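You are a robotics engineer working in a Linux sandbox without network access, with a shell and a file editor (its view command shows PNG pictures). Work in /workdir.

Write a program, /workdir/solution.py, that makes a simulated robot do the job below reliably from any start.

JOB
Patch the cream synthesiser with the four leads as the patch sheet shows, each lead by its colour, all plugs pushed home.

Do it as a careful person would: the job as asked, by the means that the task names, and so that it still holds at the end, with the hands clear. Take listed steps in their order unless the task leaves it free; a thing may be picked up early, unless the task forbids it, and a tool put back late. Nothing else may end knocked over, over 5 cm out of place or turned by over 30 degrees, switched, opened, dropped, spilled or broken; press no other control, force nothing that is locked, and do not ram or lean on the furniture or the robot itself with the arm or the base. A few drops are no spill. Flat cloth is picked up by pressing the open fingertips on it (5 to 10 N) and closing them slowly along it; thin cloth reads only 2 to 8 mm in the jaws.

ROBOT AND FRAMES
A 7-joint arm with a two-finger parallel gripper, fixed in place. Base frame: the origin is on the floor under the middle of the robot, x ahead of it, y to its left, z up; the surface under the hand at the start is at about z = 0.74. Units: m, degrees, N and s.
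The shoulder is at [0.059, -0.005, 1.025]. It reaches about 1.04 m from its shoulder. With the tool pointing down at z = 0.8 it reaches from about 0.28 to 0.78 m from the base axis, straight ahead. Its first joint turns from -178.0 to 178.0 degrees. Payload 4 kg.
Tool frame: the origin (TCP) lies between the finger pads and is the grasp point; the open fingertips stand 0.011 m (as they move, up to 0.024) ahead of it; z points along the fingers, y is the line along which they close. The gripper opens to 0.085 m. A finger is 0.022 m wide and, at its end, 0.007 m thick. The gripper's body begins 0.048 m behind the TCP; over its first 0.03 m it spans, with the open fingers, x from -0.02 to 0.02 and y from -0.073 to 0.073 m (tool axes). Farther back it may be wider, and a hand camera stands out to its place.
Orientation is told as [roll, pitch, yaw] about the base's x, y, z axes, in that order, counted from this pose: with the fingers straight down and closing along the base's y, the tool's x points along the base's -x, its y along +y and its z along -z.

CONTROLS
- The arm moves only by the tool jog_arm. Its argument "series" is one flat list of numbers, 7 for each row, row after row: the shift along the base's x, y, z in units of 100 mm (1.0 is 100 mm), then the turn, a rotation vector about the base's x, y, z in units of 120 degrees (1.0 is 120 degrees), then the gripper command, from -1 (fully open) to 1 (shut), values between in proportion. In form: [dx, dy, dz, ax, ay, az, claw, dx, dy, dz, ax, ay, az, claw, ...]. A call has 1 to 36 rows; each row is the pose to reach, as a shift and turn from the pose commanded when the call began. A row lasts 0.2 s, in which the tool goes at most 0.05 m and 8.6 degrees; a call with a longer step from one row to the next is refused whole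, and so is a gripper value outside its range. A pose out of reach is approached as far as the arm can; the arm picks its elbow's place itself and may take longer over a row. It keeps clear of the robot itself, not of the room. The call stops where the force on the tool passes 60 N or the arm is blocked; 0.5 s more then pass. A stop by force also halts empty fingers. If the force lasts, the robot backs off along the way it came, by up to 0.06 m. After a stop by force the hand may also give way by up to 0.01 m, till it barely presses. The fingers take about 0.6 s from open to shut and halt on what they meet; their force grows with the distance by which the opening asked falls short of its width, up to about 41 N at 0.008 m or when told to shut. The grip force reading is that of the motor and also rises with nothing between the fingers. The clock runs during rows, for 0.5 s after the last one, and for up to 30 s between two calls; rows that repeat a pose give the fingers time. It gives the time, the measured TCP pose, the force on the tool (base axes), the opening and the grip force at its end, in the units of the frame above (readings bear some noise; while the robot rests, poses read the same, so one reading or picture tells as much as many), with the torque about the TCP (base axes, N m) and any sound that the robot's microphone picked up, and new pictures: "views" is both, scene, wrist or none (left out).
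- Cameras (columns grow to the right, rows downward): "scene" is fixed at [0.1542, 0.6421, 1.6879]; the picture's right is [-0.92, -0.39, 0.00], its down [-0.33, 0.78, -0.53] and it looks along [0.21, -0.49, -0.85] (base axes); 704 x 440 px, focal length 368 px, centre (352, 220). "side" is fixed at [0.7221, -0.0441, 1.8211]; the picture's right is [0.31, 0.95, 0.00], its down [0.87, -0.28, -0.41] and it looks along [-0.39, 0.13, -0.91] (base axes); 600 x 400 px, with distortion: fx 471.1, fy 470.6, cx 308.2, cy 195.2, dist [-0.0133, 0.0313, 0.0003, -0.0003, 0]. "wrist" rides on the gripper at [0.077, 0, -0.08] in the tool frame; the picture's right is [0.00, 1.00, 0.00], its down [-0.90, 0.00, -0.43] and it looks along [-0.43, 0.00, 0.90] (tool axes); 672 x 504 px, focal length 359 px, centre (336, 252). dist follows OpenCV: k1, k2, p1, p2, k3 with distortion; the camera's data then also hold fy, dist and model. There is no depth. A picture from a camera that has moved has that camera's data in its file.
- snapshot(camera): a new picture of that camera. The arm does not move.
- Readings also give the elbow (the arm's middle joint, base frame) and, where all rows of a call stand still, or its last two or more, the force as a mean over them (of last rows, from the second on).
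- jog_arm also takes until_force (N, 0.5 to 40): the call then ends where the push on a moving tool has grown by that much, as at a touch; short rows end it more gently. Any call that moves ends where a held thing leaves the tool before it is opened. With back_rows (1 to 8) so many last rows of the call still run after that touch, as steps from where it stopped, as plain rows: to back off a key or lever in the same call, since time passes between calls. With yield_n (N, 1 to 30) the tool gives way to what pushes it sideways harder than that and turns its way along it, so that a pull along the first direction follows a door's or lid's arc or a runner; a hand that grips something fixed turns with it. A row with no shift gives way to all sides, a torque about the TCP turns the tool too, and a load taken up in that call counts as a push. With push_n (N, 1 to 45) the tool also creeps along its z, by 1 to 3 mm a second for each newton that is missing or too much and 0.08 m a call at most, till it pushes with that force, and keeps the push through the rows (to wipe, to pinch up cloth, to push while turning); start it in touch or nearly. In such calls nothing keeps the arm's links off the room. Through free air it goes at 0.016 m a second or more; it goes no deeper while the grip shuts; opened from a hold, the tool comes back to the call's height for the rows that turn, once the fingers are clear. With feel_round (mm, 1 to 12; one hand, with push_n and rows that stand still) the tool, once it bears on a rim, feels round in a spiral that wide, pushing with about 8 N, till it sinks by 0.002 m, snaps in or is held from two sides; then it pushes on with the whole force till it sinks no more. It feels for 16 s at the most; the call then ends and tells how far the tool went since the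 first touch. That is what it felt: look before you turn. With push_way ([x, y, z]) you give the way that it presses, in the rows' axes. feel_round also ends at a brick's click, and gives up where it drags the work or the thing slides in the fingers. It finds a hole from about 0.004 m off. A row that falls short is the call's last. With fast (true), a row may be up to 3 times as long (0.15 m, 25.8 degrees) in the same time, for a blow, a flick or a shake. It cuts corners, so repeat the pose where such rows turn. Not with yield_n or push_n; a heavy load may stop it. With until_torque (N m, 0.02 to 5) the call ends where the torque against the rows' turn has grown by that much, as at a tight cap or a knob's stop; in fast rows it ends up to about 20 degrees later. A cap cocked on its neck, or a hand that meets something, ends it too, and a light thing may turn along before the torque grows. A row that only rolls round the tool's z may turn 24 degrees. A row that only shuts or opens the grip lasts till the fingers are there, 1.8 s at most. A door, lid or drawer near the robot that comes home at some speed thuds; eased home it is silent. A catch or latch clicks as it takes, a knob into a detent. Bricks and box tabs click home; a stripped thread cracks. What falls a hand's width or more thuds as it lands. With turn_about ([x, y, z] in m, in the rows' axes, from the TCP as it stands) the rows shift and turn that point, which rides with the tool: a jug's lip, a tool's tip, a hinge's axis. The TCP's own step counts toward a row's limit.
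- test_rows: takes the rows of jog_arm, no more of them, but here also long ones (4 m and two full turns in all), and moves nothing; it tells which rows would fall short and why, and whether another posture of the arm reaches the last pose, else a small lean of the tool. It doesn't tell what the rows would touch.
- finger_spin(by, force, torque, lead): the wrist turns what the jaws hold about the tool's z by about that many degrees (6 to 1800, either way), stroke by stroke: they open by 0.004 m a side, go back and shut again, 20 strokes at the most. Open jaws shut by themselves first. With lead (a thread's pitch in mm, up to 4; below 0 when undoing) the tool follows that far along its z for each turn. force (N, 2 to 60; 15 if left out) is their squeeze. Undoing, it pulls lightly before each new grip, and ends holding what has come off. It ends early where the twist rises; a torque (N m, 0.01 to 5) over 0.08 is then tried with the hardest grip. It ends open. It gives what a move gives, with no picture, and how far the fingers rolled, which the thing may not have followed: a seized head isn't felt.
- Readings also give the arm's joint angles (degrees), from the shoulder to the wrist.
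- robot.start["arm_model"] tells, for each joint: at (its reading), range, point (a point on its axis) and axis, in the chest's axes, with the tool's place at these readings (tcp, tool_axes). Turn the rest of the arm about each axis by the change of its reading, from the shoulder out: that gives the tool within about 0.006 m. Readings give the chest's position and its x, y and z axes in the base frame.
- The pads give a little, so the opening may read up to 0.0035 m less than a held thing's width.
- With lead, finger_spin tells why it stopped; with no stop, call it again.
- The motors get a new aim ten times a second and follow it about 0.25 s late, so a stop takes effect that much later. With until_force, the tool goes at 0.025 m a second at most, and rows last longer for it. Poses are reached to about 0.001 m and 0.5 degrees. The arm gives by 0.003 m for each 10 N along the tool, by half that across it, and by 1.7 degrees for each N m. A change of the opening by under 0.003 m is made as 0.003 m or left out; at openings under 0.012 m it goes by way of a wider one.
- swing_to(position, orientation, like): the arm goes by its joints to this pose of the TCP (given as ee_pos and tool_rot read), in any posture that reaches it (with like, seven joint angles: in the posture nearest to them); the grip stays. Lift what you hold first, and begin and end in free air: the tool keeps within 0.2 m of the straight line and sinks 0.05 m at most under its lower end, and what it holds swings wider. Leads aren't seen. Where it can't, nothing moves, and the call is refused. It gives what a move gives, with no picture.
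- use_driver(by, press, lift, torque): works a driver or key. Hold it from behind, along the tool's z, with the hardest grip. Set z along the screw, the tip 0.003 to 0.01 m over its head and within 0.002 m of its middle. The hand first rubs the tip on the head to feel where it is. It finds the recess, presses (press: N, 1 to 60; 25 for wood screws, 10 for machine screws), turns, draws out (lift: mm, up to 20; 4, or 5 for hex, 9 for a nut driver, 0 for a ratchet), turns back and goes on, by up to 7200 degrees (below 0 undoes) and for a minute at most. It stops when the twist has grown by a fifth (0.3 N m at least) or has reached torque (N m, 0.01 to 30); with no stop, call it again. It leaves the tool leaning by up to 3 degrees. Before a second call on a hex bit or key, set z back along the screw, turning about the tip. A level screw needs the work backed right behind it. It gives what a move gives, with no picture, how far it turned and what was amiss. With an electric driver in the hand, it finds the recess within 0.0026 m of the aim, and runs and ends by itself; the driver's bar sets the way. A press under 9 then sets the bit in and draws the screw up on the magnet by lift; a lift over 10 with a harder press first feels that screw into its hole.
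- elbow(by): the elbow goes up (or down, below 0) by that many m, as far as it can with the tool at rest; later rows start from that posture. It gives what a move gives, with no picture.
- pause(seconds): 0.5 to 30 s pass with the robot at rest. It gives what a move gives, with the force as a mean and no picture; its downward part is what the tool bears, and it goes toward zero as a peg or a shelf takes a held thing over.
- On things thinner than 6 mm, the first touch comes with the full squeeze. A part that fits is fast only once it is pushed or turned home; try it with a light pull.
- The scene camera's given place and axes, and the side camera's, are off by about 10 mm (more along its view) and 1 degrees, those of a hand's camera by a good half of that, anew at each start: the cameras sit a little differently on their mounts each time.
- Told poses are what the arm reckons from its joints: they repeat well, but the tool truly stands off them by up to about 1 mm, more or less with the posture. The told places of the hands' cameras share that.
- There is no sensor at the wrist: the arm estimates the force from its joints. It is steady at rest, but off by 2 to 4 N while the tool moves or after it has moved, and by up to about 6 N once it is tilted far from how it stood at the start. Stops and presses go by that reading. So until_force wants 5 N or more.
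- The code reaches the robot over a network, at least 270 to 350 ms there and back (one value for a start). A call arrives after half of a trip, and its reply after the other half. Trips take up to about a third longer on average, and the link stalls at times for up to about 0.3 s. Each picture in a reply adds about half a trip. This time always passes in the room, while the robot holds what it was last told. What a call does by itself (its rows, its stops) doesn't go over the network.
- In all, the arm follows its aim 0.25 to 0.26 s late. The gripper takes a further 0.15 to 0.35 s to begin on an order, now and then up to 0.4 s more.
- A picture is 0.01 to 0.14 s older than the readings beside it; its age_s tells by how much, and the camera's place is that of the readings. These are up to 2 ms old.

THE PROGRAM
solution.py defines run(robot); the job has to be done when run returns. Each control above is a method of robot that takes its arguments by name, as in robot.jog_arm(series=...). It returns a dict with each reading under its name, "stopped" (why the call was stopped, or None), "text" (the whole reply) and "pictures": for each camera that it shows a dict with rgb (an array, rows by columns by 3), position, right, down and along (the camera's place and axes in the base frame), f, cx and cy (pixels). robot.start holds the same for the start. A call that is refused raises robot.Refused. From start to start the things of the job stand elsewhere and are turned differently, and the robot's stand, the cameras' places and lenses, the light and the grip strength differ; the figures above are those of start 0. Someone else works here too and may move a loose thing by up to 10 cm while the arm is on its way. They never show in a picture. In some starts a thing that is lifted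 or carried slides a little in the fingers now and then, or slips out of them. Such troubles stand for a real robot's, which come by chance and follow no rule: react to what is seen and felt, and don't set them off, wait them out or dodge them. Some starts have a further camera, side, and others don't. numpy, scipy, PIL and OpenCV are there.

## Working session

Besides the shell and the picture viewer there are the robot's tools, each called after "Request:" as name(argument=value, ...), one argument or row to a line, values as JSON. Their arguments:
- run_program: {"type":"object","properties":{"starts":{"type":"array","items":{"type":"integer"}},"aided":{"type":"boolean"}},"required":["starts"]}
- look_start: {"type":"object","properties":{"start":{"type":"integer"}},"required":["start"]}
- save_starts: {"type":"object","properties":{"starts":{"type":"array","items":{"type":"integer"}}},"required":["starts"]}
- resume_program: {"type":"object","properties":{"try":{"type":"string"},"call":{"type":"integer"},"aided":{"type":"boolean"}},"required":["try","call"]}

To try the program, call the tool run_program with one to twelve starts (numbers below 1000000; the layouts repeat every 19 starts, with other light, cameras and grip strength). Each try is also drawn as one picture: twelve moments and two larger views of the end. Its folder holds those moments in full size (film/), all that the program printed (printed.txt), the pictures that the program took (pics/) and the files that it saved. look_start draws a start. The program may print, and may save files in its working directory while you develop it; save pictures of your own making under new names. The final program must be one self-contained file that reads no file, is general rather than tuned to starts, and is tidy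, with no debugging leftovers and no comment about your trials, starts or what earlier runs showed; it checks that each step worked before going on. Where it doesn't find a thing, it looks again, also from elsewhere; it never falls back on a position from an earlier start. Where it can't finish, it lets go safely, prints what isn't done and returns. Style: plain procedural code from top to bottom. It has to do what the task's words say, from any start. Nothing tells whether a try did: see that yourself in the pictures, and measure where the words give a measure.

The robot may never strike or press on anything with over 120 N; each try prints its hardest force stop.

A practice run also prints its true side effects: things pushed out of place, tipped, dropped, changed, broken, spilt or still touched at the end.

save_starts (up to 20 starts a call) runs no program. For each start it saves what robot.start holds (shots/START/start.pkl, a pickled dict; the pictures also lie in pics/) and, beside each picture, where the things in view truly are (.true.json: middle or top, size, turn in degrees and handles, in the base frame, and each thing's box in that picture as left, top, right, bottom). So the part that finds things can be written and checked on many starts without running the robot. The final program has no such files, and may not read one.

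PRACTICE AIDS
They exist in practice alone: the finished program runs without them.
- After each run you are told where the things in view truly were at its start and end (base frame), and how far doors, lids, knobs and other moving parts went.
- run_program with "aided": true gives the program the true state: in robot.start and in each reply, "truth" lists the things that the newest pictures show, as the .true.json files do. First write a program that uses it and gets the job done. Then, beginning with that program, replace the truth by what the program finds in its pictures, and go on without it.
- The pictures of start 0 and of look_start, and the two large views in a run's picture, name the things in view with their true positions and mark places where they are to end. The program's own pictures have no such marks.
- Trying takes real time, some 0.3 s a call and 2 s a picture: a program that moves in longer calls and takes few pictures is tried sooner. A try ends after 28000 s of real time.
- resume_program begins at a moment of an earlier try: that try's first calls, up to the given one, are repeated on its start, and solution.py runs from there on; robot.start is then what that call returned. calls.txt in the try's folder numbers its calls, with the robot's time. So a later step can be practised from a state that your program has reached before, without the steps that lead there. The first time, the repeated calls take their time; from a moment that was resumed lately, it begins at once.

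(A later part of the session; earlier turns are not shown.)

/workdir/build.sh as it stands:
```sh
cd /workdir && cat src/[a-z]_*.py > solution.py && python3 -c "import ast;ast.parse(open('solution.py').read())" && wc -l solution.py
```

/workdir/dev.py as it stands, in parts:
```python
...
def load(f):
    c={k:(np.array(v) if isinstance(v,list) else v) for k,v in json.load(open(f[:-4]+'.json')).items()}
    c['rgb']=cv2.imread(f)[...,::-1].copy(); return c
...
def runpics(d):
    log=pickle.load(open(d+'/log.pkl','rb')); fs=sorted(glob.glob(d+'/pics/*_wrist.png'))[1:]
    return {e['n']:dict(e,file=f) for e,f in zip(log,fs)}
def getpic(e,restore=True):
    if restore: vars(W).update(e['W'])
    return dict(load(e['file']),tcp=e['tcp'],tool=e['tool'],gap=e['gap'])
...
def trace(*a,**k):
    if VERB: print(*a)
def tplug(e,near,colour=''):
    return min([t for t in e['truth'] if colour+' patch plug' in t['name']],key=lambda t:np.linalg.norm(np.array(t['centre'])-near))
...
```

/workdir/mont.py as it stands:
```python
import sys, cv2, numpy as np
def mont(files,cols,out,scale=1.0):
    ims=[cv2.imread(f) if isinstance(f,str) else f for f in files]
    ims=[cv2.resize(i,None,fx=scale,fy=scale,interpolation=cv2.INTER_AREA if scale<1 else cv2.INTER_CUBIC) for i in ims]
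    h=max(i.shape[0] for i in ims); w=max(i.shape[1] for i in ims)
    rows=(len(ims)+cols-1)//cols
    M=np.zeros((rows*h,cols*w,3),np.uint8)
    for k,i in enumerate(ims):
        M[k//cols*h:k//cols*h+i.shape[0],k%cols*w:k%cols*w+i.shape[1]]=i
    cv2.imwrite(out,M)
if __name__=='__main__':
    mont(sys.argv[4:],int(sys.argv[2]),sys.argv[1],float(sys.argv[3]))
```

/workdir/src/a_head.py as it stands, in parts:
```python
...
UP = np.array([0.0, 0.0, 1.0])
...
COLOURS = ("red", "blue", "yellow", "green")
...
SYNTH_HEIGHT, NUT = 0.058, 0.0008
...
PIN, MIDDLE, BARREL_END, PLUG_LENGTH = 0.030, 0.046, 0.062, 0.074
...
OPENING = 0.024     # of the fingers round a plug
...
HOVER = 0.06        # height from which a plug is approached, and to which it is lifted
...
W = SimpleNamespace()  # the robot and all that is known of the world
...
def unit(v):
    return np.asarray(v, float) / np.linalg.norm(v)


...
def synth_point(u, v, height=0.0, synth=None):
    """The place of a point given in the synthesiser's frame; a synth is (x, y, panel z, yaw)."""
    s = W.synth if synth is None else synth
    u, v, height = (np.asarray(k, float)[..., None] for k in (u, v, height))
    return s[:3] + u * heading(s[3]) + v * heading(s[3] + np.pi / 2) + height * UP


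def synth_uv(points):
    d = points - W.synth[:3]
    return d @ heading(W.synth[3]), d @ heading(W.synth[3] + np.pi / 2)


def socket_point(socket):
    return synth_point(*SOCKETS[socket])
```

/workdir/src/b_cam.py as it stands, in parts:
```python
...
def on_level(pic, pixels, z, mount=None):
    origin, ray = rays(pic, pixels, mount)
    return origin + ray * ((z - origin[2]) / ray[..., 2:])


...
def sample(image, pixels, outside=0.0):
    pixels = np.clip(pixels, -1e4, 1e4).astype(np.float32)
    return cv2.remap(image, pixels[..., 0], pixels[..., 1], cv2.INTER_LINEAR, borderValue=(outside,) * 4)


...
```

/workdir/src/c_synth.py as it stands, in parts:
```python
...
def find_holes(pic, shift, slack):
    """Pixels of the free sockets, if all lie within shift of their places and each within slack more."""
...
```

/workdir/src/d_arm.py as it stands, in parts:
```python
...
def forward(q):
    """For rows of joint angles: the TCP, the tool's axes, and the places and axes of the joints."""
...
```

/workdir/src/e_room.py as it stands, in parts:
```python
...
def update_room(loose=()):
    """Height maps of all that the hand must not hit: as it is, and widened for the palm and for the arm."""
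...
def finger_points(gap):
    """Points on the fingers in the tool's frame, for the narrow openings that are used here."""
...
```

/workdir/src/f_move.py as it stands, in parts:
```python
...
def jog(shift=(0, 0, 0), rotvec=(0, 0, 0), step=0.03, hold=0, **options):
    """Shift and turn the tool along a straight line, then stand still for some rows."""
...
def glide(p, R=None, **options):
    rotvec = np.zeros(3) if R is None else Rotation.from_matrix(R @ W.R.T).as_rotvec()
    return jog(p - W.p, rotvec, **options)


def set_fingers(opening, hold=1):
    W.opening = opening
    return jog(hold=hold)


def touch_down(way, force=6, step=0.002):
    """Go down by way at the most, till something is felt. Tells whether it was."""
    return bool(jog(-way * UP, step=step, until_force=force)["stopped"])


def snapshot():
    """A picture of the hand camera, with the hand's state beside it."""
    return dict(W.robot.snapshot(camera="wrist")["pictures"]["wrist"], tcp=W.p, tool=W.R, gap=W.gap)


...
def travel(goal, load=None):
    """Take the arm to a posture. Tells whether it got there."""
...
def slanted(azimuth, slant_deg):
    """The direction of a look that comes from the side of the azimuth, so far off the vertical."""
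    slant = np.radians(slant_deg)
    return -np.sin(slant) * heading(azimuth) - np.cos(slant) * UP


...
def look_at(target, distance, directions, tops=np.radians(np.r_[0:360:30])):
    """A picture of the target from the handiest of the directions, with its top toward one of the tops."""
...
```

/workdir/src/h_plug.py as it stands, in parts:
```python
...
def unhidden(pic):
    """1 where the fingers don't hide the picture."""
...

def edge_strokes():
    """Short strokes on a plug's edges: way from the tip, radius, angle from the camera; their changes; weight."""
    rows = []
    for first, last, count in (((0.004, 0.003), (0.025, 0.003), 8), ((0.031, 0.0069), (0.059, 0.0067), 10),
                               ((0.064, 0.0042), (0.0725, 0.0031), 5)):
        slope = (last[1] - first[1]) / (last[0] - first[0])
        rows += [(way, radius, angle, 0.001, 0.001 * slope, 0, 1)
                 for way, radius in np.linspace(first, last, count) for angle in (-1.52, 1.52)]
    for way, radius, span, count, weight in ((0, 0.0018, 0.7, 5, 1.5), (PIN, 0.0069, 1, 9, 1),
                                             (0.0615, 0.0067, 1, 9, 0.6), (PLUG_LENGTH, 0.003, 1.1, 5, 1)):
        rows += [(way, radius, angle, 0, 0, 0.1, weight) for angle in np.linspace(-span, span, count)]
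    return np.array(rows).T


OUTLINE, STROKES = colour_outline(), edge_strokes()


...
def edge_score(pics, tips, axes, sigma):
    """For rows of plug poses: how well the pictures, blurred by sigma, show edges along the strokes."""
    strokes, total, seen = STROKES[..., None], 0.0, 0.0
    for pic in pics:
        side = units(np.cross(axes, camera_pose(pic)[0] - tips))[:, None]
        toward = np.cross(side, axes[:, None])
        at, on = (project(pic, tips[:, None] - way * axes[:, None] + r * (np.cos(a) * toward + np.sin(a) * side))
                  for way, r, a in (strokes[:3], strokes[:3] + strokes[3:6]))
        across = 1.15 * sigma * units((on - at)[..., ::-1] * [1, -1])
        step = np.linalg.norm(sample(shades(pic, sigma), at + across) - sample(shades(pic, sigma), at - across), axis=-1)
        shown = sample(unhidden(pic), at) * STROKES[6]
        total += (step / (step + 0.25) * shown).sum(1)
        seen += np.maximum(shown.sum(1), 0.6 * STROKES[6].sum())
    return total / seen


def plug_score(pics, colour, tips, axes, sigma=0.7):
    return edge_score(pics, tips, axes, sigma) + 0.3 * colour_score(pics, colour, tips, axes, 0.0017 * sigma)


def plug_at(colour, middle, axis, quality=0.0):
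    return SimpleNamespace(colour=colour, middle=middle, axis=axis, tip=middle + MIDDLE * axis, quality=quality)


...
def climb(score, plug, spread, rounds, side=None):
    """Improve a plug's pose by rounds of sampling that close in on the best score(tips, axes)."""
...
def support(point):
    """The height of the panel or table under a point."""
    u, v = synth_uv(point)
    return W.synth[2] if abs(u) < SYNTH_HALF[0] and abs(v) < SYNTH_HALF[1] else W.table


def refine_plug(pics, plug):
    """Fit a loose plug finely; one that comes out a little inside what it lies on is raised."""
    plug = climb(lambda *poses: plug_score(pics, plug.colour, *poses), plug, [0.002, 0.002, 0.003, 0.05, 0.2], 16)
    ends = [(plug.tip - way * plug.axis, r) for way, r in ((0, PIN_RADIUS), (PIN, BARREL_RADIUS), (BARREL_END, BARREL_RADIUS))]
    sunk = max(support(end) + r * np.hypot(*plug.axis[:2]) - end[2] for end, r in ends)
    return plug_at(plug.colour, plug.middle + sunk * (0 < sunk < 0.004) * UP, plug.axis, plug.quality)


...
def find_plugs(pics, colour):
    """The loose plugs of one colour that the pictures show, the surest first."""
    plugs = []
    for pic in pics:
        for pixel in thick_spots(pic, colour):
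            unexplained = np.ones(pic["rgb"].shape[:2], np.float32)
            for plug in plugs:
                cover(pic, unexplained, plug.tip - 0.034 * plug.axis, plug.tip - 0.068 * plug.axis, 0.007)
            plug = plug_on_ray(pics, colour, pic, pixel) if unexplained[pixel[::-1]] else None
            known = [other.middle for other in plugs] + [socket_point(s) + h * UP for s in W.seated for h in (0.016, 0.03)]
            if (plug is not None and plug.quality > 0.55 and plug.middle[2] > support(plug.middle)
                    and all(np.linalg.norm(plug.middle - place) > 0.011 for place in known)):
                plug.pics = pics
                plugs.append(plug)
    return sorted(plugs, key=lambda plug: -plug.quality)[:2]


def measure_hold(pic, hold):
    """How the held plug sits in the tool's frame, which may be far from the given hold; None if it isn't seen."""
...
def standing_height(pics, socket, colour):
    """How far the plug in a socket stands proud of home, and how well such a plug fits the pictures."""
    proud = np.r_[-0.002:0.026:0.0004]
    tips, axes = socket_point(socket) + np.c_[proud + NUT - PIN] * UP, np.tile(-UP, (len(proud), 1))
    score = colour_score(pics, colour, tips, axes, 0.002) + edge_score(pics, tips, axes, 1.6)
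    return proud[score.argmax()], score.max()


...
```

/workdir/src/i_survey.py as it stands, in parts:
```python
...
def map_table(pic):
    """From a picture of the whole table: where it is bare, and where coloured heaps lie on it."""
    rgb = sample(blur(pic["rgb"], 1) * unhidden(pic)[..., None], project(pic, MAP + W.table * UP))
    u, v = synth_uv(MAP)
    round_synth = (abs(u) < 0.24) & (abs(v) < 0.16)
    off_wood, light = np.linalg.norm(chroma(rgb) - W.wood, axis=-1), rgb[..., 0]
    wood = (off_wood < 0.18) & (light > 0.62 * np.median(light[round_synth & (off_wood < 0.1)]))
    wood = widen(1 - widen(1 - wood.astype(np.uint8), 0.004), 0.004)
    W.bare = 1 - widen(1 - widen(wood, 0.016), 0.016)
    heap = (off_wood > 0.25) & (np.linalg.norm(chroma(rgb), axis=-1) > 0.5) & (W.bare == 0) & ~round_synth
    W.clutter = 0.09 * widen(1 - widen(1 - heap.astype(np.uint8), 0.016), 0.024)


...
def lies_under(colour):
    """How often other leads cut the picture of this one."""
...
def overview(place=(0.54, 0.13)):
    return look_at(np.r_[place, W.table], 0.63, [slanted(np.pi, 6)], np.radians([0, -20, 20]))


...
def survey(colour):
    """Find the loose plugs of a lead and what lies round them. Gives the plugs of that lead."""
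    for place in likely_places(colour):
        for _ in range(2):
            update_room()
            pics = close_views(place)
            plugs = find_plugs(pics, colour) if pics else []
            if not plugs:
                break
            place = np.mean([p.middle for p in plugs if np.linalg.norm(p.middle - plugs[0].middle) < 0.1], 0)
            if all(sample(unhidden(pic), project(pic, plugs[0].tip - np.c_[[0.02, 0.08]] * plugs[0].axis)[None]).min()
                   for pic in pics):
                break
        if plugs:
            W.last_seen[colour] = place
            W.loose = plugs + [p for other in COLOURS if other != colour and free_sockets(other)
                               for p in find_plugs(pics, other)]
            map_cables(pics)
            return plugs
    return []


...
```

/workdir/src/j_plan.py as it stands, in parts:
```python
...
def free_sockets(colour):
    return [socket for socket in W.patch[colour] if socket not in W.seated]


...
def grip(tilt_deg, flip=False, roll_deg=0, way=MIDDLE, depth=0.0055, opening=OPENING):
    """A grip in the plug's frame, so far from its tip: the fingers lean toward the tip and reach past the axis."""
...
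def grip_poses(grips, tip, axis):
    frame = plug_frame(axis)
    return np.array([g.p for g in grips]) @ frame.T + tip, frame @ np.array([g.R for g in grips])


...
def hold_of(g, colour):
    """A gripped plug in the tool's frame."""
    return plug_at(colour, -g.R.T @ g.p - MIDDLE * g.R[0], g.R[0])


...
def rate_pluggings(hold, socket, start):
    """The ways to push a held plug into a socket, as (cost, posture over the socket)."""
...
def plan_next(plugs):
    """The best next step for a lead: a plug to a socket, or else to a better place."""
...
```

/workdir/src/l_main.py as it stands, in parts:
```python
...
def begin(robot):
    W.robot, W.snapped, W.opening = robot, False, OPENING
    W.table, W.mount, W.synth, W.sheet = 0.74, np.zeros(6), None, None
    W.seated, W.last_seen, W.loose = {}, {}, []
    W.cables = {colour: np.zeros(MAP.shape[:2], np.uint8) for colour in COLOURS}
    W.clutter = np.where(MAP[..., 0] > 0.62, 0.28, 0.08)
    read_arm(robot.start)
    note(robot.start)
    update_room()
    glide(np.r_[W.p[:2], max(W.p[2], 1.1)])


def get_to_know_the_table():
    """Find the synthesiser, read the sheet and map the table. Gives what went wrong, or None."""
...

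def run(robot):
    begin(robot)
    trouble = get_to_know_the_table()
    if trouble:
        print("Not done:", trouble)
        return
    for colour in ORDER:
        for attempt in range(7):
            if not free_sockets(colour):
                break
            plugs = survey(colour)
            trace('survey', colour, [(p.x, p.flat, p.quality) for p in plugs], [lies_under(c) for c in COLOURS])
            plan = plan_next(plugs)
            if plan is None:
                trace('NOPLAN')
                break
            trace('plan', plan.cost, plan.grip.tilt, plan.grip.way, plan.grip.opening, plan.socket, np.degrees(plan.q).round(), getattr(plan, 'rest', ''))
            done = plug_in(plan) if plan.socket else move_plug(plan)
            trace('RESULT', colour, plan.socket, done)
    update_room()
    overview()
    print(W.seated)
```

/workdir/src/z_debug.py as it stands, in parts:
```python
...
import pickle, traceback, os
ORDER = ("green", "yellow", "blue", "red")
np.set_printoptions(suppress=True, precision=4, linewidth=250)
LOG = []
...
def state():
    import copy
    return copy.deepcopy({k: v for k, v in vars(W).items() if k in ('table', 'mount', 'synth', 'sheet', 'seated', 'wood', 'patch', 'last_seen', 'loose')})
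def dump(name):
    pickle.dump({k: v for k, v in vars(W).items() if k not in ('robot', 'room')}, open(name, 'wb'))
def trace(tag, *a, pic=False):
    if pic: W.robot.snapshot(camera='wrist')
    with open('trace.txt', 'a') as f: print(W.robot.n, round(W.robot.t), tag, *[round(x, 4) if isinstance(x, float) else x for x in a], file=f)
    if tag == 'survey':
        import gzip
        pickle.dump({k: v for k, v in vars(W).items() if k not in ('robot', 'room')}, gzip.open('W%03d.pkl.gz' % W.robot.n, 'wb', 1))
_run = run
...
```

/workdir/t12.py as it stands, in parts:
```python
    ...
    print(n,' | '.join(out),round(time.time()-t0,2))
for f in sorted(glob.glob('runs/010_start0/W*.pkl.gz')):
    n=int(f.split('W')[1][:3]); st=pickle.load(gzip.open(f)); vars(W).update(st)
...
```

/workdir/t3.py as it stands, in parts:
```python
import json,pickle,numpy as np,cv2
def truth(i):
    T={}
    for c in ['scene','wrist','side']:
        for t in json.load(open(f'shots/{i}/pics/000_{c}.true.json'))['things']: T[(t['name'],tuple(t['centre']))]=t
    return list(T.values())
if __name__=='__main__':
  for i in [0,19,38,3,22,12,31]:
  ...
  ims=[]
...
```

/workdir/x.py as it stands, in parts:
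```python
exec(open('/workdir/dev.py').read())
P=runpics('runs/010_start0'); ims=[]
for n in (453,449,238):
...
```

View /workdir/v/a.png

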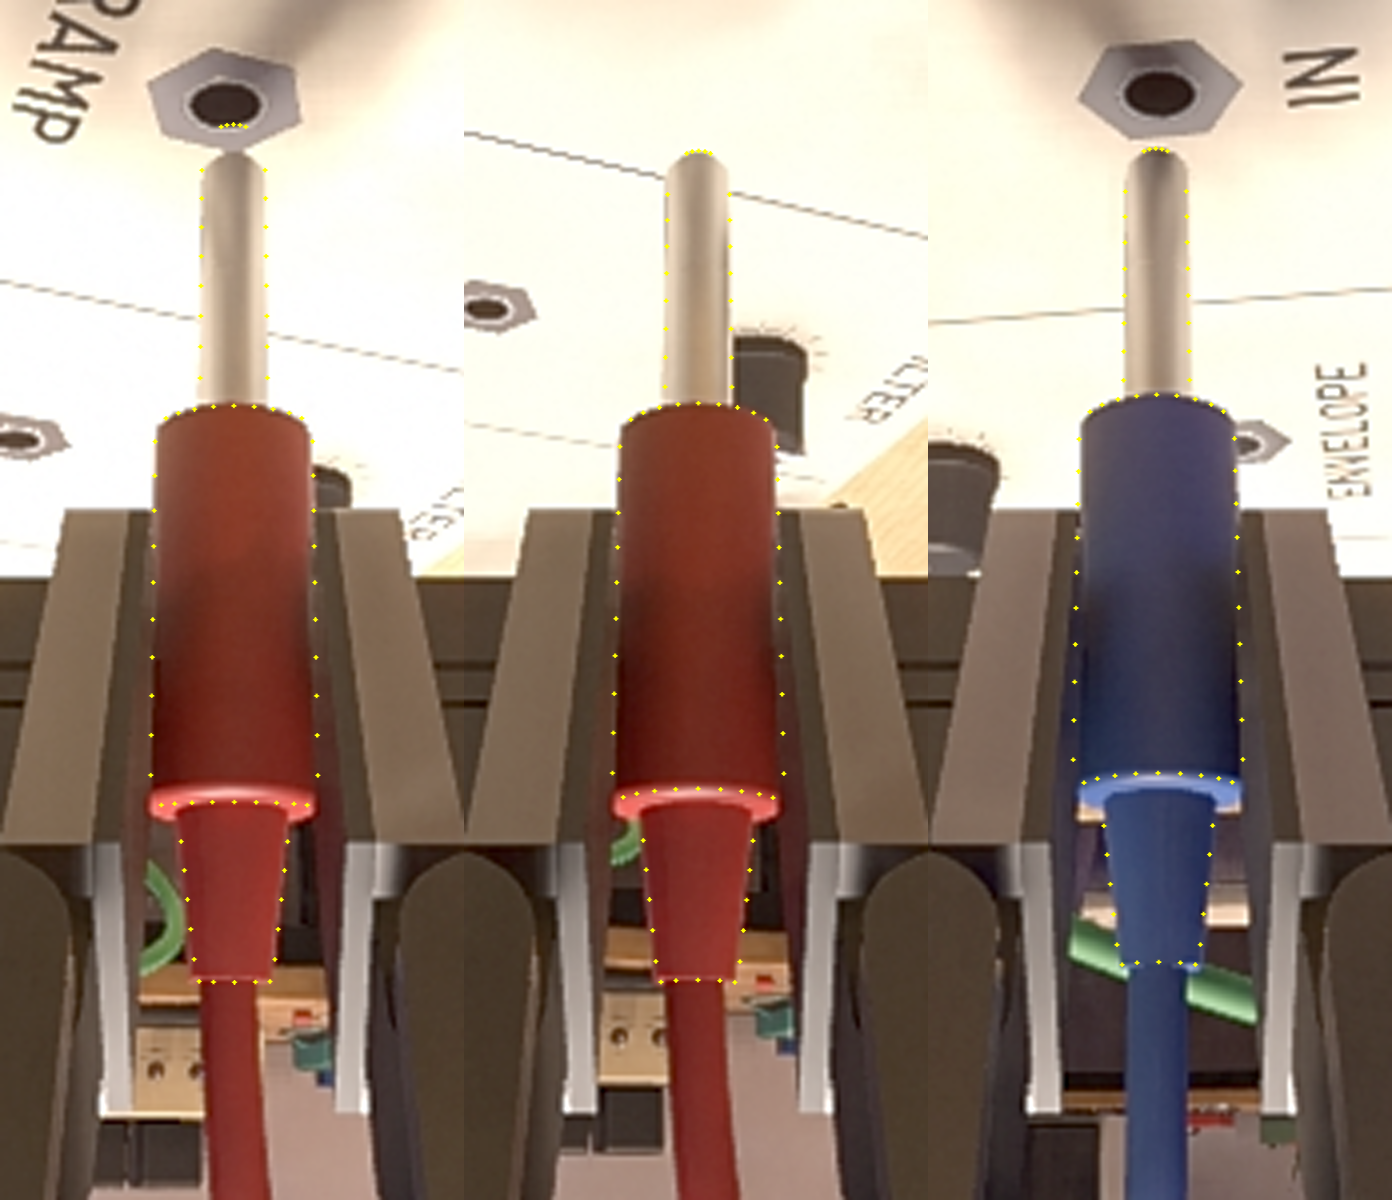

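```bash
cd /workdir && cat > t13.py <<'E'
exec(open('/workdir/dev.py').read())
P=runpics('runs/010_start0')
def strokes(k):
    rows=[]
    for first,last,count in (((0.004,k[0]),(0.025,k[0]),8),((0.031,k[1]),(0.059,k[2]),10),((0.064,k[3]),(0.0725,k[4]),5)):
        slope=(last[1]-first[1])/(last[0]-first[0])
        rows+=[(way,radius,angle,0.001,0.001*slope,0,1) for way,radius in np.linspace(first,last,count) for angle in (-1.52,1.52)]
    for way,radius,angles in ((k[5],k[6],(0.15,0.5,0.8)),(k[7],k[8],(0.8,1.0,1.2)),(0.030,k[1],(0.12,0.36,0.6,0.85,1.1)),(k[9],k[2],(0.15,0.45,0.75,1.0)),(k[10],0.0045,(0.25,0.75)),(k[11],0.003,(0.3,0.8,1.15))):
        rows+=[(way,radius,s*a,0,0,0.1,1) for a in angles for s in (-1,1)]
    return np.array(rows).T
k=np.array([3,6.9,6.7,4.2,3.1,0,1.8,1.5,2.7,61.5,62,74])/1000
D=[]
for n in (36,38,41,45,157,226,228,234,238,382,443,445,449,453,499,501,505,509):
    e=P[n]; pic=getpic(e); pic['unhidden']=np.ones((504,672),np.float32); t=tplug(e,e['tcp'])
    tilt={157:51.5,382:58.5}.get(n,46 if n>490 else 55); a=e['tool']@np.array([np.cos(np.radians(tilt)),0,np.sin(np.radians(tilt))])
    D.append([pic,plug_at(t['name'].split()[0],np.array(t['centre'])-0.009*a,a),e['W']['mount']])
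for it in range(4):
    STROKES=strokes(k)
    for d in D:
        d[1]=climb(lambda *p:edge_score([d[0]],*p,0.7),d[1],[0.0005,0.0005,0.0003,0.005,1e-5],10,d[0]['tool'][:,1])
    for j in range(len(k)):
        sc=[]
        for dk in np.r_[-0.0004:0.00041:0.00005]:
            kk=k.copy(); kk[j]+=dk; STROKES=strokes(kk)
            sc.append((np.mean([edge_score([d[0]],d[1].tip[None],d[1].axis[None],0.7)[0] for d in D]),dk))
        k[j]+=max(sc)[1]
    print((k*1000).round(2),max(sc)[0])
E
python3 t13.py
```

```text
[ 3.    6.9   6.3   4.25  3.15  0.2   1.8   1.2   2.6  61.5  62.   74.  ] 0.6257871605446249
[ 3.    6.85  6.2   4.3   3.2   0.25  1.75  1.1   2.5  61.5  62.   74.  ] 0.631191966718289
[ 3.    6.85  6.2   4.25  3.2   0.3   1.75  1.1   2.45 61.5  62.05 74.  ] 0.6320419176638087
[ 3.    6.8   6.2   4.25  3.2   0.35  1.75  1.05  2.35 61.5  62.05 74.  ] 0.6324662336555024
```

```bash
cd /workdir && sed -i 's/(k\[9\],k\[2\],/(k[9],k[12],/; s/(0.030,k\[1\],/(0.030,k[13],/; s/k=np.array(\[3,6.9,6.7,4.2,3.1,0,1.8,1.5,2.7,61.5,62,74\])/k=np.array([3,6.9,6.4,4.2,3.1,0,1.8,1.2,2.6,61.5,62,74,6.4,6.9])/' t13.py && python3 t13.py
```

```text
[ 3.    6.7   6.25  4.3   3.2   0.2   1.8   1.    2.45 61.55 62.   74.    6.2   7.  ] 0.6299767416326728
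[ 3.    6.8   6.2   4.3   3.2   0.25  1.8   0.95  2.4  61.5  62.05 74.    5.95  6.95] 0.632620680571873
[ 3.    6.8   6.2   4.3   3.2   0.3   1.8   0.9   2.3  61.5  62.05 74.    5.8   6.9 ] 0.633374389891515
[ 3.    6.8   6.2   4.25  3.2   0.35  1.8   0.85  2.2  61.45 62.05 74.    5.6   6.9 ] 0.6341839773094315
```

```bash
cd /workdir && python3 - <<'E'
s=open('src/h_plug.py').read()
a=s.index('def edge_strokes'); b=s.index('OUTLINE, STROKES')
s=s[:a]+'''def edge_strokes():
    """Short strokes on a plug's edges: way from the tip, radius, angle from the camera; then their changes."""
    rows = []
    for first, last, count in (((0.004, 0.003), (0.025, 0.003), 8), ((0.031, 0.00685), (0.059, 0.00625), 10),
                               ((0.064, 0.0043), (0.0725, 0.0032), 5)):
        slope = (last[1] - first[1]) / (last[0] - first[0])
        rows += [(way, radius, angle, 0.001, 0.001 * slope, 0)
                 for way, radius in np.linspace(first, last, count) for angle in (-1.52, 1.52)]
    for way, radius, angles in ((0.0002, 0.0018, (0.15, 0.5, 0.8)), (0.001, 0.00245, (0.8, 1.0, 1.2)),
                                (PIN, 0.00695, (0.12, 0.36, 0.6, 0.85, 1.1)), (0.0615, 0.0062, (0.15, 0.45, 0.75, 1.0)),
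                                (BARREL_END, 0.0045, (0.25, 0.75)), (PLUG_LENGTH, 0.003, (0.3, 0.8, 1.15))):
        rows += [(way, radius, side * angle, 0, 0, 0.1) for angle in angles for side in (-1, 1)]
    return np.array(rows).T


'''+s[b:]
s=s.replace("strokes[:3] + strokes[3:6]","strokes[:3] + strokes[3:]").replace("sample(unhidden(pic), at) * STROKES[6]","sample(unhidden(pic), at)").replace("0.6 * STROKES[6].sum()","0.6 * shown.shape[1]")
open('src/h_plug.py','w').write(s)
E
python3 - <<'E'
s=open('/workdir/t12.py').read()
open('/workdir/t12a.py','w').write(s[:s.index('for f in sorted')].replace('range(4)','range(2)'))
E
python3 t12a.py
```

```text
38 [-0.3  1.2 -0.5] 54.6 q0.96 | [-0.3  1.2 -0.5] 54.6 q0.96 0.44
41 [-0.5 -0.1  0.5] 54.5 q0.81 | [-0.5 -0.1  0.6] 54.5 q0.81 0.44
45 [-0.2 -0.2 -0.3] 55.1 q0.79 | [-0.2 -0.2 -0.2] 55.0 q0.79 0.43
157 [0.  0.4 0.1] 51.3 q0.90 | [0.  0.4 0.1] 51.3 q0.90 0.46
228 [-0.9  0.1 -0.2] 54.8 q0.89 | [-0.9  0.1 -0.2] 54.8 q0.89 0.46
234 [-1.   0.3  0.9] 54.7 q0.68 | [-1.   0.3  0.9] 54.7 q0.68 0.43
238 [-0.6 -0.1  0.3] 55.3 q0.69 | [-0.6 -0.1  0.3] 55.3 q0.69 0.42
382 [-0.2 -0.3  0. ] 58.0 q0.89 | [-0.2 -0.3 -0. ] 58.1 q0.89 0.41
388 [-0.3 -0.  -1.1] 55.8 q0.67 | [-0.3 -0.  -1.2] 55.9 q0.67 0.41
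445 [ 0.7  0.7 -0.7] 55.4 q0.91 | [ 0.7  0.7 -0.7] 55.4 q0.91 0.41
449 [ 0.6  0.2 -0.6] 54.7 q0.89 | [ 0.6  0.2 -0.6] 54.7 q0.89 0.4
453 [ 0.   0.8 -1.2] 54.9 q0.87 | [ 0.   0.8 -1.2] 54.9 q0.87 0.43
501 [0.9 0.7 0.1] 47.0 q0.91 | [0.8 0.7 0.1] 46.9 q0.91 0.45
505 [-0.5  0.8 -0.3] 45.7 q0.92 | [-0.4  0.8 -0.3] 45.8 q0.92 0.46
509 [ 0.3  0.9 -0.4] 45.8 q0.95 | [ 0.3  0.8 -0.4] 45.8 q0.95 0.45
```

```bash
cd /workdir && cat > src/k_act.py <<'E'


# ---------------------------------------------------------------- handling a plug

def holding():
    return W.gap > 0.003


def held_tip():
    return W.p + W.R @ W.hold.tip


def carry(q):
    """Take the held plug to a posture. Tells whether it got there."""
    return holding() and travel(q, W.hold.tip - np.c_[[0.0, 0.03, 0.06]] * W.hold.axis) and holding()


def approach(p):
    """Go the last bit of the way to a grip gently. Tells whether nothing was in the way."""
    for force in (7, 10):
        glide(p, step=0.002, until_force=force)
        if np.linalg.norm(W.p - p) < 0.002:
            return True
    return False


def pick(plan):
    """Grip the planned plug, if it still lies there, and lift it. Tells whether it is held."""
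    update_room(W.loose)
    set_fingers(plan.grip.opening)
    if not travel(plan.q):
        trace('NOWAY')
        return False
    pic = snapshot()
    plug = refine_plug(plan.plug.pics + [pic], plan.plug)
    still_there = plug_score([pic], plug.colour, plug.tip[None], plug.axis[None], 1.6)[0]
    trace('again', still_there, plug.quality, plug.middle - plan.plug.middle)
    if still_there < 0.5:
        return False
    p, R = (k[0] for k in grip_poses([plan.grip], plug.tip, plug.axis))
    glide(p + 0.012 * UP, R)
    if approach(p):
        W.hold = hold_of(plan.grip, plug.colour)
        set_fingers(0.0)
    else:
        trace('BLOCKED', W.p - p, W.force, pic=True)
    trace('gripped', W.gap, W.force)
    jog(HOVER * UP)
    update_room([other for other in W.loose if other is not plan.plug])
    return W.opening == 0 and holding()


def lay_down():
    """Lower the held plug to what lies under it, and let go."""
    W.last_seen[W.hold.colour] = W.p * [1, 1, 0] + support(W.p) * UP
    if holding():
        lowest = min(held_tip()[2], W.p[2] + (finger_points(W.gap) @ W.R[2]).min())
        if not touch_down(max(lowest - support(W.p) - 0.012, 0.001), force=8, step=0.005):
            touch_down(0.016)
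        jog(0.0015 * UP)
    set_fingers(OPENING + 0.002)
    jog(HOVER * UP, step=0.015)


def move_plug(plan):
    if pick(plan):
        trace('lifted', W.gap, pic=True)
        trace('carried', carry(plan.there))
        lay_down()


def refind_socket(pic, socket):
    """The socket's place as this picture shows it, or None if the holes aren't where they were."""
    holes = find_holes(pic, 0.002, 0.003)
    trace('holes', len(holes), socket in holes)
    if not holes:
        return None
    offsets = np.array([on_level(pic, pixel, W.synth[2] + NUT) - NUT * UP - socket_point(s) for s, pixel in holes.items()])
    weights = np.array([1 / (0.03 + np.linalg.norm(socket_point(s) - socket_point(socket))) for s in holes])
    agreed = np.linalg.norm(offsets[:, None] - offsets, axis=2) < 0.001
    weights *= agreed[np.argmax(agreed @ weights)]
    trace('offset', np.average(offsets, 0, weights**2), (weights > 0).sum())
    return socket_point(socket) + np.average(offsets, 0, weights**2)


def carry_over(socket):
    return any(carry(q) for _, q in rate_pluggings(W.hold, socket, W.q)[:4])


def see_hold():
    """Measure anew how the plug sits in the hand. Gives the picture, or None if no plug is seen there."""
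    pic = snapshot()
    hold = measure_hold(pic, W.hold) if holding() else None
    W.hold = hold or W.hold
    return hold and pic


def aim(socket):
    """Bring the held plug upright over its socket, looking after each move. Gives the socket's place, or None."""
    for _ in range(6):
        pic = see_hold()
        target = None if pic is None else refind_socket(pic, socket)
        if target is None:
            return None
        lean = Rotation.align_vectors([-UP], [W.R @ W.hold.axis])[0]
        R, off = lean.as_matrix() @ W.R, held_tip() - target
        trace('aim', off, np.degrees(lean.magnitude()))
        if lean.magnitude() > np.radians(5):
            if not carry_over(socket):
                return None
        elif np.hypot(*off[:2]) > 0.0012 or off[2] > 0.02 or lean.magnitude() > np.radians(1.5):
            glide(target + 0.016 * UP - R @ W.hold.tip, R)
        else:
            glide(target + 0.006 * UP - R @ W.hold.tip, R)
            return target
    return None


def enter(target):
    """Lower the plug gently. Tells whether its pin went into the socket."""
    for force in (8, 11):
        touch_down(held_tip()[2] - target[2] + 0.014, force=force)
        trace('entered', held_tip() - target, W.force)
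        if held_tip()[2] < target[2] - 0.006:
            return True
    return False


def push_home(socket):
    """Push the held plug down its socket, let go and look at it. Notes whether it is in, and whether it is home."""
    W.snapped = False
    touch_down(held_tip()[2] - W.synth[2] + PIN + 0.02, force=36)
    trace('pushed', W.snapped, held_tip() - socket_point(socket), W.force)
    set_fingers(OPENING + 0.002)
    jog(-0.04 * W.R[:, 2], step=0.012)
    proud, fit = standing_height([snapshot()], socket, W.hold.colour)
    trace('standing', proud, fit)
    W.seated[socket] = W.hold.colour
    W.proud[socket] = proud
    jog(0.04 * UP)


def plug_in(plan):
    """Take the planned plug to its socket and push it home."""
    if not pick(plan):
        return
    if see_hold() and W.gap < 0.016 and carry_over(plan.socket):
        for _ in range(3):
            target = aim(plan.socket)
            if target is None:
                break
            if enter(target):
                push_home(plan.socket)
                for other in W.loose:
                    if other.colour == plan.plug.colour and other is not plan.plug:
                        away = (other.middle - target) * [1, 1, 0]
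                        W.last_seen[other.colour] = other.middle - unit(away) * max(0, np.linalg.norm(away) - 0.32)
                return
            trace('MISS', pic=True)
            jog(0.016 * UP)
    trace('GIVEUP', W.gap, pic=True)
    lay_down()
E
python3 - <<'E'
s=open('/workdir/src/l_main.py').read()
s=s.replace("W.seated, W.last_seen, W.loose = {}, {}, []","W.seated, W.proud, W.last_seen, W.loose, W.hold = {}, {}, {}, [], None")
s=s[:s.index('def run(robot)')]+'''def patch_lead(colour):
    """Work on a lead till both its plugs are in, or nothing more can be done for it now."""
    for _ in range(6):
        if not free_sockets(colour):
            return
        plugs = survey(colour)
        trace('survey', colour, [(p.middle, p.axis.round(2), round(p.quality, 2)) for p in plugs], [lies_under(c) for c in COLOURS])
        plan = plan_next(plugs)
        if plan is None:
            trace('NOPLAN')
            return
        trace('plan', plan.cost, plan.grip.kind, plan.grip.opening, plan.socket, np.degrees(plan.q).round())
        if plan.socket:
            plug_in(plan)
        else:
            move_plug(plan)


def run(robot):
    begin(robot)
    trouble = get_to_know_the_table()
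    if trouble:
        print("Not done:", trouble)
        return
    order = sorted(COLOURS, key=lambda c: abs(synth_uv(W.last_seen[c])[0]) if c in W.last_seen else 1.0)
    for _ in range(2):
        for colour in order:
            patch_lead(colour)
    update_room()
    for azimuth in (90, 0, 180):
        look_at(synth_point(0, -0.02, 0.02), 0.4, [slanted(W.synth[3] + np.radians(azimuth + k), 35) for k in (0, -20, 20)])
    overview()
    print(len(W.seated), {s: round(p * 1000, 1) for s, p in W.proud.items() if abs(p) > 0.001})
'''
open('/workdir/src/l_main.py','w').write(s)
s=open('/workdir/src/z_debug.py').read()
s=s.replace('ORDER = ("green", "yellow", "blue", "red")\n','').replace("'last_seen', 'loose')})","'last_seen', 'hold')})")
s=s.replace("""        pickle.dump({k: v for k, v in vars(W).items() if k not in ('robot', 'room')}, gzip.open""","""        d = {k: v for k, v in vars(W).items() if k not in ('robot', 'room')}
        d['loose'] = [SimpleNamespace(**{k: v for k, v in vars(p).items() if k != 'pics'}) for p in W.loose]
        pickle.dump(d, gzip.open""")
open('/workdir/src/z_debug.py','w').write(s)
s=open('/workdir/src/h_plug.py').read()
s=s.replace("plug.quality > 0.55 and plug.middle","plug.quality > 0.63 and plug.middle")
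open('/workdir/src/h_plug.py','w').write(s)
E
cat > t8.py <<'E'
exec(open('/workdir/dev.py').read())
import gzip
for f in sorted(glob.glob('runs/010_start0/W*.pkl.gz'))[::2]:
    vars(W).update(pickle.load(gzip.open(f)))
    if not W.loose: continue
    plugs=[p for p in W.loose if p.colour==W.loose[0].colour]
    t0=time.time(); plan=plan_next(plugs)
    print(f[-10:-7],plugs[0].colour,round(time.time()-t0,1),plan and (round(plan.cost,2),plan.grip.kind,plan.grip.opening,plan.socket,np.degrees(plan.q).round(),None if plan.socket else forward(plan.there[None])[0]))
E
python3 t8.py; sh build.sh
```

```text
027 green 0.6 (np.float64(1.07), (55, False, 0, 0.046), 0.024, (2, 1), array([ -21.,   63.,   15.,   72.,   18.,   92., -148.]), None)
085 green 1.2 (np.float64(2.62), (0, True, 0, 0.046), 0.024, None, array([-32.,  31.,   1., 112.,  15.,  34.,  96.]), array([[ 0.388 , -0.312 ,  0.8257]]))
125 green 0.3 (np.float64(1.54), (50, False, 0, 0.046), 0.024, (2, 1), array([  11.,   44.,   24.,  117.,   53.,   38., -141.]), None)
166 green 0.3 (np.float64(1.06), (55, False, 0, 0.046), 0.024, (2, 1), array([  -5.,   44.,    1.,  116., -112.,  -52.,   26.]), None)
192 blue 2.1 (np.float64(4.47), (15, True, -10, 0.046), 0.024, None, array([-27.,  31.,   7., 115.,  -3.,  52.,  40.]), array([[ 0.3694, -0.0449,  0.8857]]))
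274 blue 1.0 (np.float64(4.21), (15, True, 0, 0.046), 0.024, None, array([-21.,  29.,   5., 117.,  10.,  44.,  40.]), array([[ 0.3694, -0.0449,  0.8857]]))
314 blue 1.1 (np.float64(2.72), (0, True, -10, 0.046), 0.024, None, array([-27.,  40.,   2.,  96.,  21.,  52.,  90.]), array([[ 0.436 , -0.336 ,  0.8257]]))
370 blue 0.3 (np.float64(1.32), (55, False, 0, 0.046), 0.024, (3, 0), array([  -3.,   49.,    5.,  114., -106.,  -54.,   22.]), None)
434 red 0.6 (np.float64(1.48), (55, False, 0, 0.046), 0.024, (0, 0), array([ 24.,  72., -12.,  48., -29.,  98., 134.]), None)
490 red 0.3 (np.float64(2.23), (50, False, 10, 0.046), 0.024, (1, 0), array([ 13.,  59., -11.,  78., -40.,  70., 120.]), None)
538 red 0.4 (np.float64(0.24), (55, False, 0, 0.046), 0.024, (1, 0), array([30., 42.,  2., 81., 15., 87., 25.]), None)
1430 solution.py
```

Request:
run_program(
  starts=[0,1,2,5],
  aided=true,
)

```text
start 0: the program ran to its end; ended at 766 s after 412 calls; force stops 0; side effects: none; picture: runs/011_start0/film.png
truly, at the start (base frame, m): red patch lead middle [0.457, 0.488, 0.744]; red patch plug middle [0.344, 0.417, 0.747], turned 119.0 degrees; red patch plug middle [0.328, 0.454, 0.747], turned -72.0 degrees; blue patch lead middle [0.427, -0.171, 0.744]; blue patch plug middle [0.296, -0.196, 0.747], turned 102.0 degrees; blue patch plug middle [0.295, -0.156, 0.747], turned -94.0 degrees; yellow patch lead middle [0.444, -0.247, 0.744]; yellow patch plug middle [0.313, -0.276, 0.747], turned 106.0 degrees; yellow patch plug middle [0.31, -0.236, 0.747], turned -96.0 degrees; green patch lead middle [0.441, -0.321, 0.744]; green patch plug middle [0.311, -0.351, 0.747], turned 103.0 degrees; green patch plug middle [0.308, -0.311, 0.747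], turned -101.0 degrees; patch synthesiser amplifier knob middle [0.463, -0.07, 0.807], turned to 135.0 degrees (shut 0.0, open 270.0); patch synthesiser modulator knob middle [0.473, 0.014, 0.807], turned to 135.0 degrees (shut 0.0, open 270.0); patch synthesiser middle [0.415, 0.064, 0.77], turned -97.0 degrees; patch synthesiser filter knob middle [0.483, 0.098, 0.807], turned to 135.0 degrees (shut 0.0, open 270.0)
truly, at the end (base frame, m): red patch lead middle [0.419, -0.07, 0.829]; red patch plug middle [0.356, -0.018, 0.805], turned -62.0 degrees; red patch plug middle [0.364, -0.103, 0.805], turned -142.0 degrees; blue patch lead middle [0.351, -0.208, 0.824]; blue patch plug middle [0.381, -0.272, 0.806], turned 105.0 degrees; blue patch plug middle [0.32, -0.107, 0.805], turned -11.0 degrees; yellow patch lead middle [0.316, -0.209, 0.94]; yellow patch plug middle [0.372, -0.188, 0.806], turned -173.0 degrees; yellow patch plug middle [0.293, -0.28, 0.826], turned 147.0 degrees; green patch lead middle [0.436, -0.26, 0.825]; green patch plug middle [0.365, -0.38, 0.748], turned 103.0 degrees; green patch plug middle [0.329, -0.192, 0.809], turned 102.0 degrees
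truly, parts that move: patch synthesiser amplifier knob turns from 0 (shut) to 270 (open) degrees: 135 at the start, 135 to 135 on the way, 135 at the end; patch synthesiser modulator knob turns from 0 (shut) to 270 (open) degrees: 135 at the start, 135 to 135 on the way, 135 at the end; patch synthesiser filter knob turns from 0 (shut) to 270 (open) degrees: 135 at the start, 135 to 135 on the way, 135 at the end; patch synthesiser oscillator knob turns from 0 (shut) to 270 (open) degrees: 135 at the start, 135 to 135 on the way, 135 at the end
7 {(2, 1): np.float64(2.4)}

start 1: the program ran to its end; ended at 763 s after 375 calls; force stops 0; side effects: none; picture: runs/011_start1/film.png
truly, at the start (base frame, m): red patch lead middle [0.615, 0.487, 0.744]; red patch plug middle [0.482, 0.477, 0.747], turned 91.0 degrees; red patch plug middle [0.485, 0.517, 0.747], turned -100.0 degrees; blue patch lead middle [0.61, -0.014, 0.744]; blue patch plug middle [0.503, -0.093, 0.747], turned 124.0 degrees; blue patch plug middle [0.484, -0.058, 0.747], turned -68.0 degrees; yellow patch lead middle [0.539, -0.144, 0.744]; yellow patch plug middle [0.407, -0.163, 0.747], turned 96.0 degrees; yellow patch plug middle [0.407, -0.123, 0.747], turned -96.0 degrees; green patch lead middle [0.582, -0.255, 0.744]; green patch plug middle [0.449, -0.248, 0.747], turned 85.0 degrees; green patch plug middle [0.457, -0.209, 0.747], turned -108.0 degrees; patch synthesiser modulator knob middle [0.608, 0.197, 0.807], turned to 135.0 degrees (shut 0.0, open 270.0); patch synthesiser middle [0.538, 0.231, 0.77], turned -82.0 degrees; patch synthesiser filter knob middle [0.596, 0.281, 0.807], turned to 135.0 degrees (shut 0.0, open 270.0); patch synthesiser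 amplifier knob middle [0.619, 0.113, 0.807], turned to 135.0 degrees (shut 0.0, open 270.0)
truly, at the end (base frame, m): red patch lead middle [0.551, 0.357, 0.833]; red patch plug middle [0.551, 0.275, 0.805], turned 123.0 degrees; red patch plug middle [0.54, 0.359, 0.805], turned -70.0 degrees; blue patch lead middle [0.574, 0.205, 0.838]; blue patch plug middle [0.573, 0.107, 0.805], turned 120.0 degrees; blue patch plug middle [0.507, 0.269, 0.805], turned -46.0 degrees; yellow patch lead middle [0.541, 0.135, 0.827]; yellow patch plug middle [0.486, 0.095, 0.806], turned 133.0 degrees; yellow patch plug middle [0.562, 0.191, 0.805], turned -37.0 degrees; green patch lead middle [0.53, 0.179, 0.849]; green patch plug middle [0.518, 0.185, 0.805], turned 120.0 degrees; green patch plug middle [0.464, 0.263, 0.805], turned -130.0 degrees
truly, parts that move: patch synthesiser modulator knob turns from 0 (shut) to 270 (open) degrees: 135 at the start, 135 to 135.2 on the way, 135.2 at the end; patch synthesiser filter knob turns from 0 (shut) to 270 (open) degrees: 135 at the start, 135 to 135 on the way, 135 at the end; patch synthesiser amplifier knob turns from 0 (shut) to 270 (open) degrees: 135 at the start, 135 to 135 on the way, 135 at the end; patch synthesiser oscillator knob turns from 0 (shut) to 270 (open) degrees: 135 at the start, 135 to 135 on the way, 135 at the end
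8 {(0, 0): np.float64(-1.2), (3, 2): np.float64(1.6), (2, 1): np.float64(1.2)}

start 2: the program ran to its end; ended at 574 s after 277 calls; force stops 0; side effects: none; picture: runs/011_start2/film.png
truly, at the start (base frame, m): red patch lead middle [0.464, 0.458, 0.744]; red patch plug middle [0.333, 0.483, 0.747], turned 76.0 degrees; red patch plug middle [0.347, 0.521, 0.747], turned -115.0 degrees; blue patch lead middle [0.511, -0.132, 0.744]; blue patch plug middle [0.38, -0.157, 0.747], turned 99.0 degrees; blue patch plug middle [0.379, -0.117, 0.747], turned -94.0 degrees; yellow patch lead middle [0.496, -0.207, 0.744]; yellow patch plug middle [0.364, -0.23, 0.747], turned 110.0 degrees; yellow patch plug middle [0.364, -0.19, 0.747], turned -122.0 degrees; green patch lead middle [0.52, -0.279, 0.744]; green patch plug middle [0.39, -0.308, 0.747], turned 104.0 degrees; green patch plug middle [0.386, -0.268, 0.747], turned -90.0 degrees; patch synthesiser amplifier knob middle [0.546, 0.045, 0.807], turned to 135.0 degrees (shut 0.0, open 270.0); patch synthesiser modulator knob middle [0.524, 0.127, 0.807], turned to 135.0 degrees (shut 0.0, open 270.0)
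truly, at the end (base frame, m): red patch lead middle [0.494, 0.214, 0.831]; red patch plug middle [0.435, 0.279, 0.806], turned -58.0 degrees; red patch plug middle [0.457, 0.197, 0.805], turned -123.0 degrees; blue patch lead middle [0.494, 0.134, 0.833]; blue patch plug middle [0.502, 0.033, 0.805], turned 102.0 degrees; blue patch plug middle [0.415, 0.186, 0.806], turned -13.0 degrees; yellow patch lead middle [0.469, 0.091, 0.827]; yellow patch plug middle [0.417, 0.01, 0.805], turned 111.0 degrees; yellow patch plug middle [0.48, 0.115, 0.81], turned -28.0 degrees; green patch lead middle [0.454, 0.18, 0.878]; green patch plug middle [0.372, 0.174, 0.805], turned 100.0 degrees; green patch plug middle [0.437, 0.104, 0.805], turned 100.0 degrees
truly, parts that move: patch synthesiser amplifier knob turns from 0 (shut) to 270 (open) degrees: 135 at the start, 135 to 135 on the way, 135 at the end; patch synthesiser modulator knob turns from 0 (shut) to 270 (open) degrees: 135 at the start, 135 to 135 on the way, 135 at the end; patch synthesiser filter knob turns from 0 (shut) to 270 (open) degrees: 135 at the start, 135 to 135 on the way, 135 at the end; patch synthesiser oscillator knob turns from 0 (shut) to 270 (open) degrees: 135 at the start, 135 to 135 on the way, 135 at the end
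8 {(2, 0): np.float64(-1.6), (1, 0): np.float64(25.6)}

start 5: the program ran to its end; ended at 563 s after 280 calls; force stops 2, the hardest at 60 N; side effects: patch synth amplifier was changed; picture: runs/011_start5/film.png
truly, at the start (base frame, m): red patch lead middle [0.434, 0.594, 0.744]; red patch plug middle [0.318, 0.53, 0.747], turned 116.0 degrees; red patch plug middle [0.304, 0.568, 0.747], turned -75.0 degrees; blue patch lead middle [0.548, -0.069, 0.743]; blue patch plug middle [0.414, -0.067, 0.747], turned -121.0 degrees; blue patch plug middle [0.421, -0.028, 0.747], turned -120.0 degrees; yellow patch lead middle [0.428, -0.028, 0.745]; yellow patch plug middle [0.293, -0.033, 0.747], turned 81.0 degrees; yellow patch plug middle [0.3, 0.007, 0.747], turned 81.0 degrees; green patch lead middle [0.473, -0.127, 0.746]; green patch plug middle [0.363, -0.201, 0.747], turned -72.0 degrees; green patch plug middle [0.344, -0.165, 0.747], turned -65.0 degrees; patch synthesiser amplifier knob middle [0.479, 0.111, 0.807], turned to 135.0 degrees (shut 0.0, open 270.0); patch synthesiser modulator knob middle [0.487, 0.196, 0.807], turned to 135.0 degrees (shut 0.0, open 270.0); patch synthesiser filter knob middle [0.495, 0.28, 0.807], turned to 135.0 degrees (shut 0.0, open 270.0); patch synthesiser middle [0.428, 0.244, 0.77], turned -96.0 degrees
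truly, at the end (base frame, m): red patch lead middle [0.519, 0.313, 0.848]; red patch plug middle [0.458, 0.369, 0.805], turned -57.0 degrees; red patch plug middle [0.45, 0.284, 0.805], turned -137.0 degrees; blue patch lead middle [0.442, 0.204, 0.835]; blue patch plug middle [0.406, 0.289, 0.805], turned -149.0 degrees; blue patch plug middle [0.434, 0.115, 0.806], turned 136.0 degrees; yellow patch lead middle [0.421, 0.192, 0.831]; yellow patch plug middle [0.442, 0.2, 0.806], turned 159.0 degrees; yellow patch plug middle [0.346, 0.124, 0.806], turned 118.0 degrees; green patch lead middle [0.391, 0.242, 0.838]; green patch plug middle [0.398, 0.204, 0.809], turned 99.0 degrees; green patch plug middle [0.362, 0.293, 0.809], turned 57.0 degrees
truly, parts that move: patch synthesiser amplifier knob turns from 0 (shut) to 270 (open) degrees: 135 at the start, 124.4 to 135 on the way, 124.4 at the end; patch synthesiser modulator knob turns from 0 (shut) to 270 (open) degrees: 135 at the start, 128.3 to 135 on the way, 128.3 at the end; patch synthesiser filter knob turns from 0 (shut) to 270 (open) degrees: 135 at the start, 135 to 135 on the way, 135 at the end; patch synthesiser oscillator knob turns from 0 (shut) to 270 (open) degrees: 135 at the start, 135 to 135 on the way, 135 at the end
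8 {(3, 0): np.float64(6.8), (1, 2): np.float64(1.2)}
```

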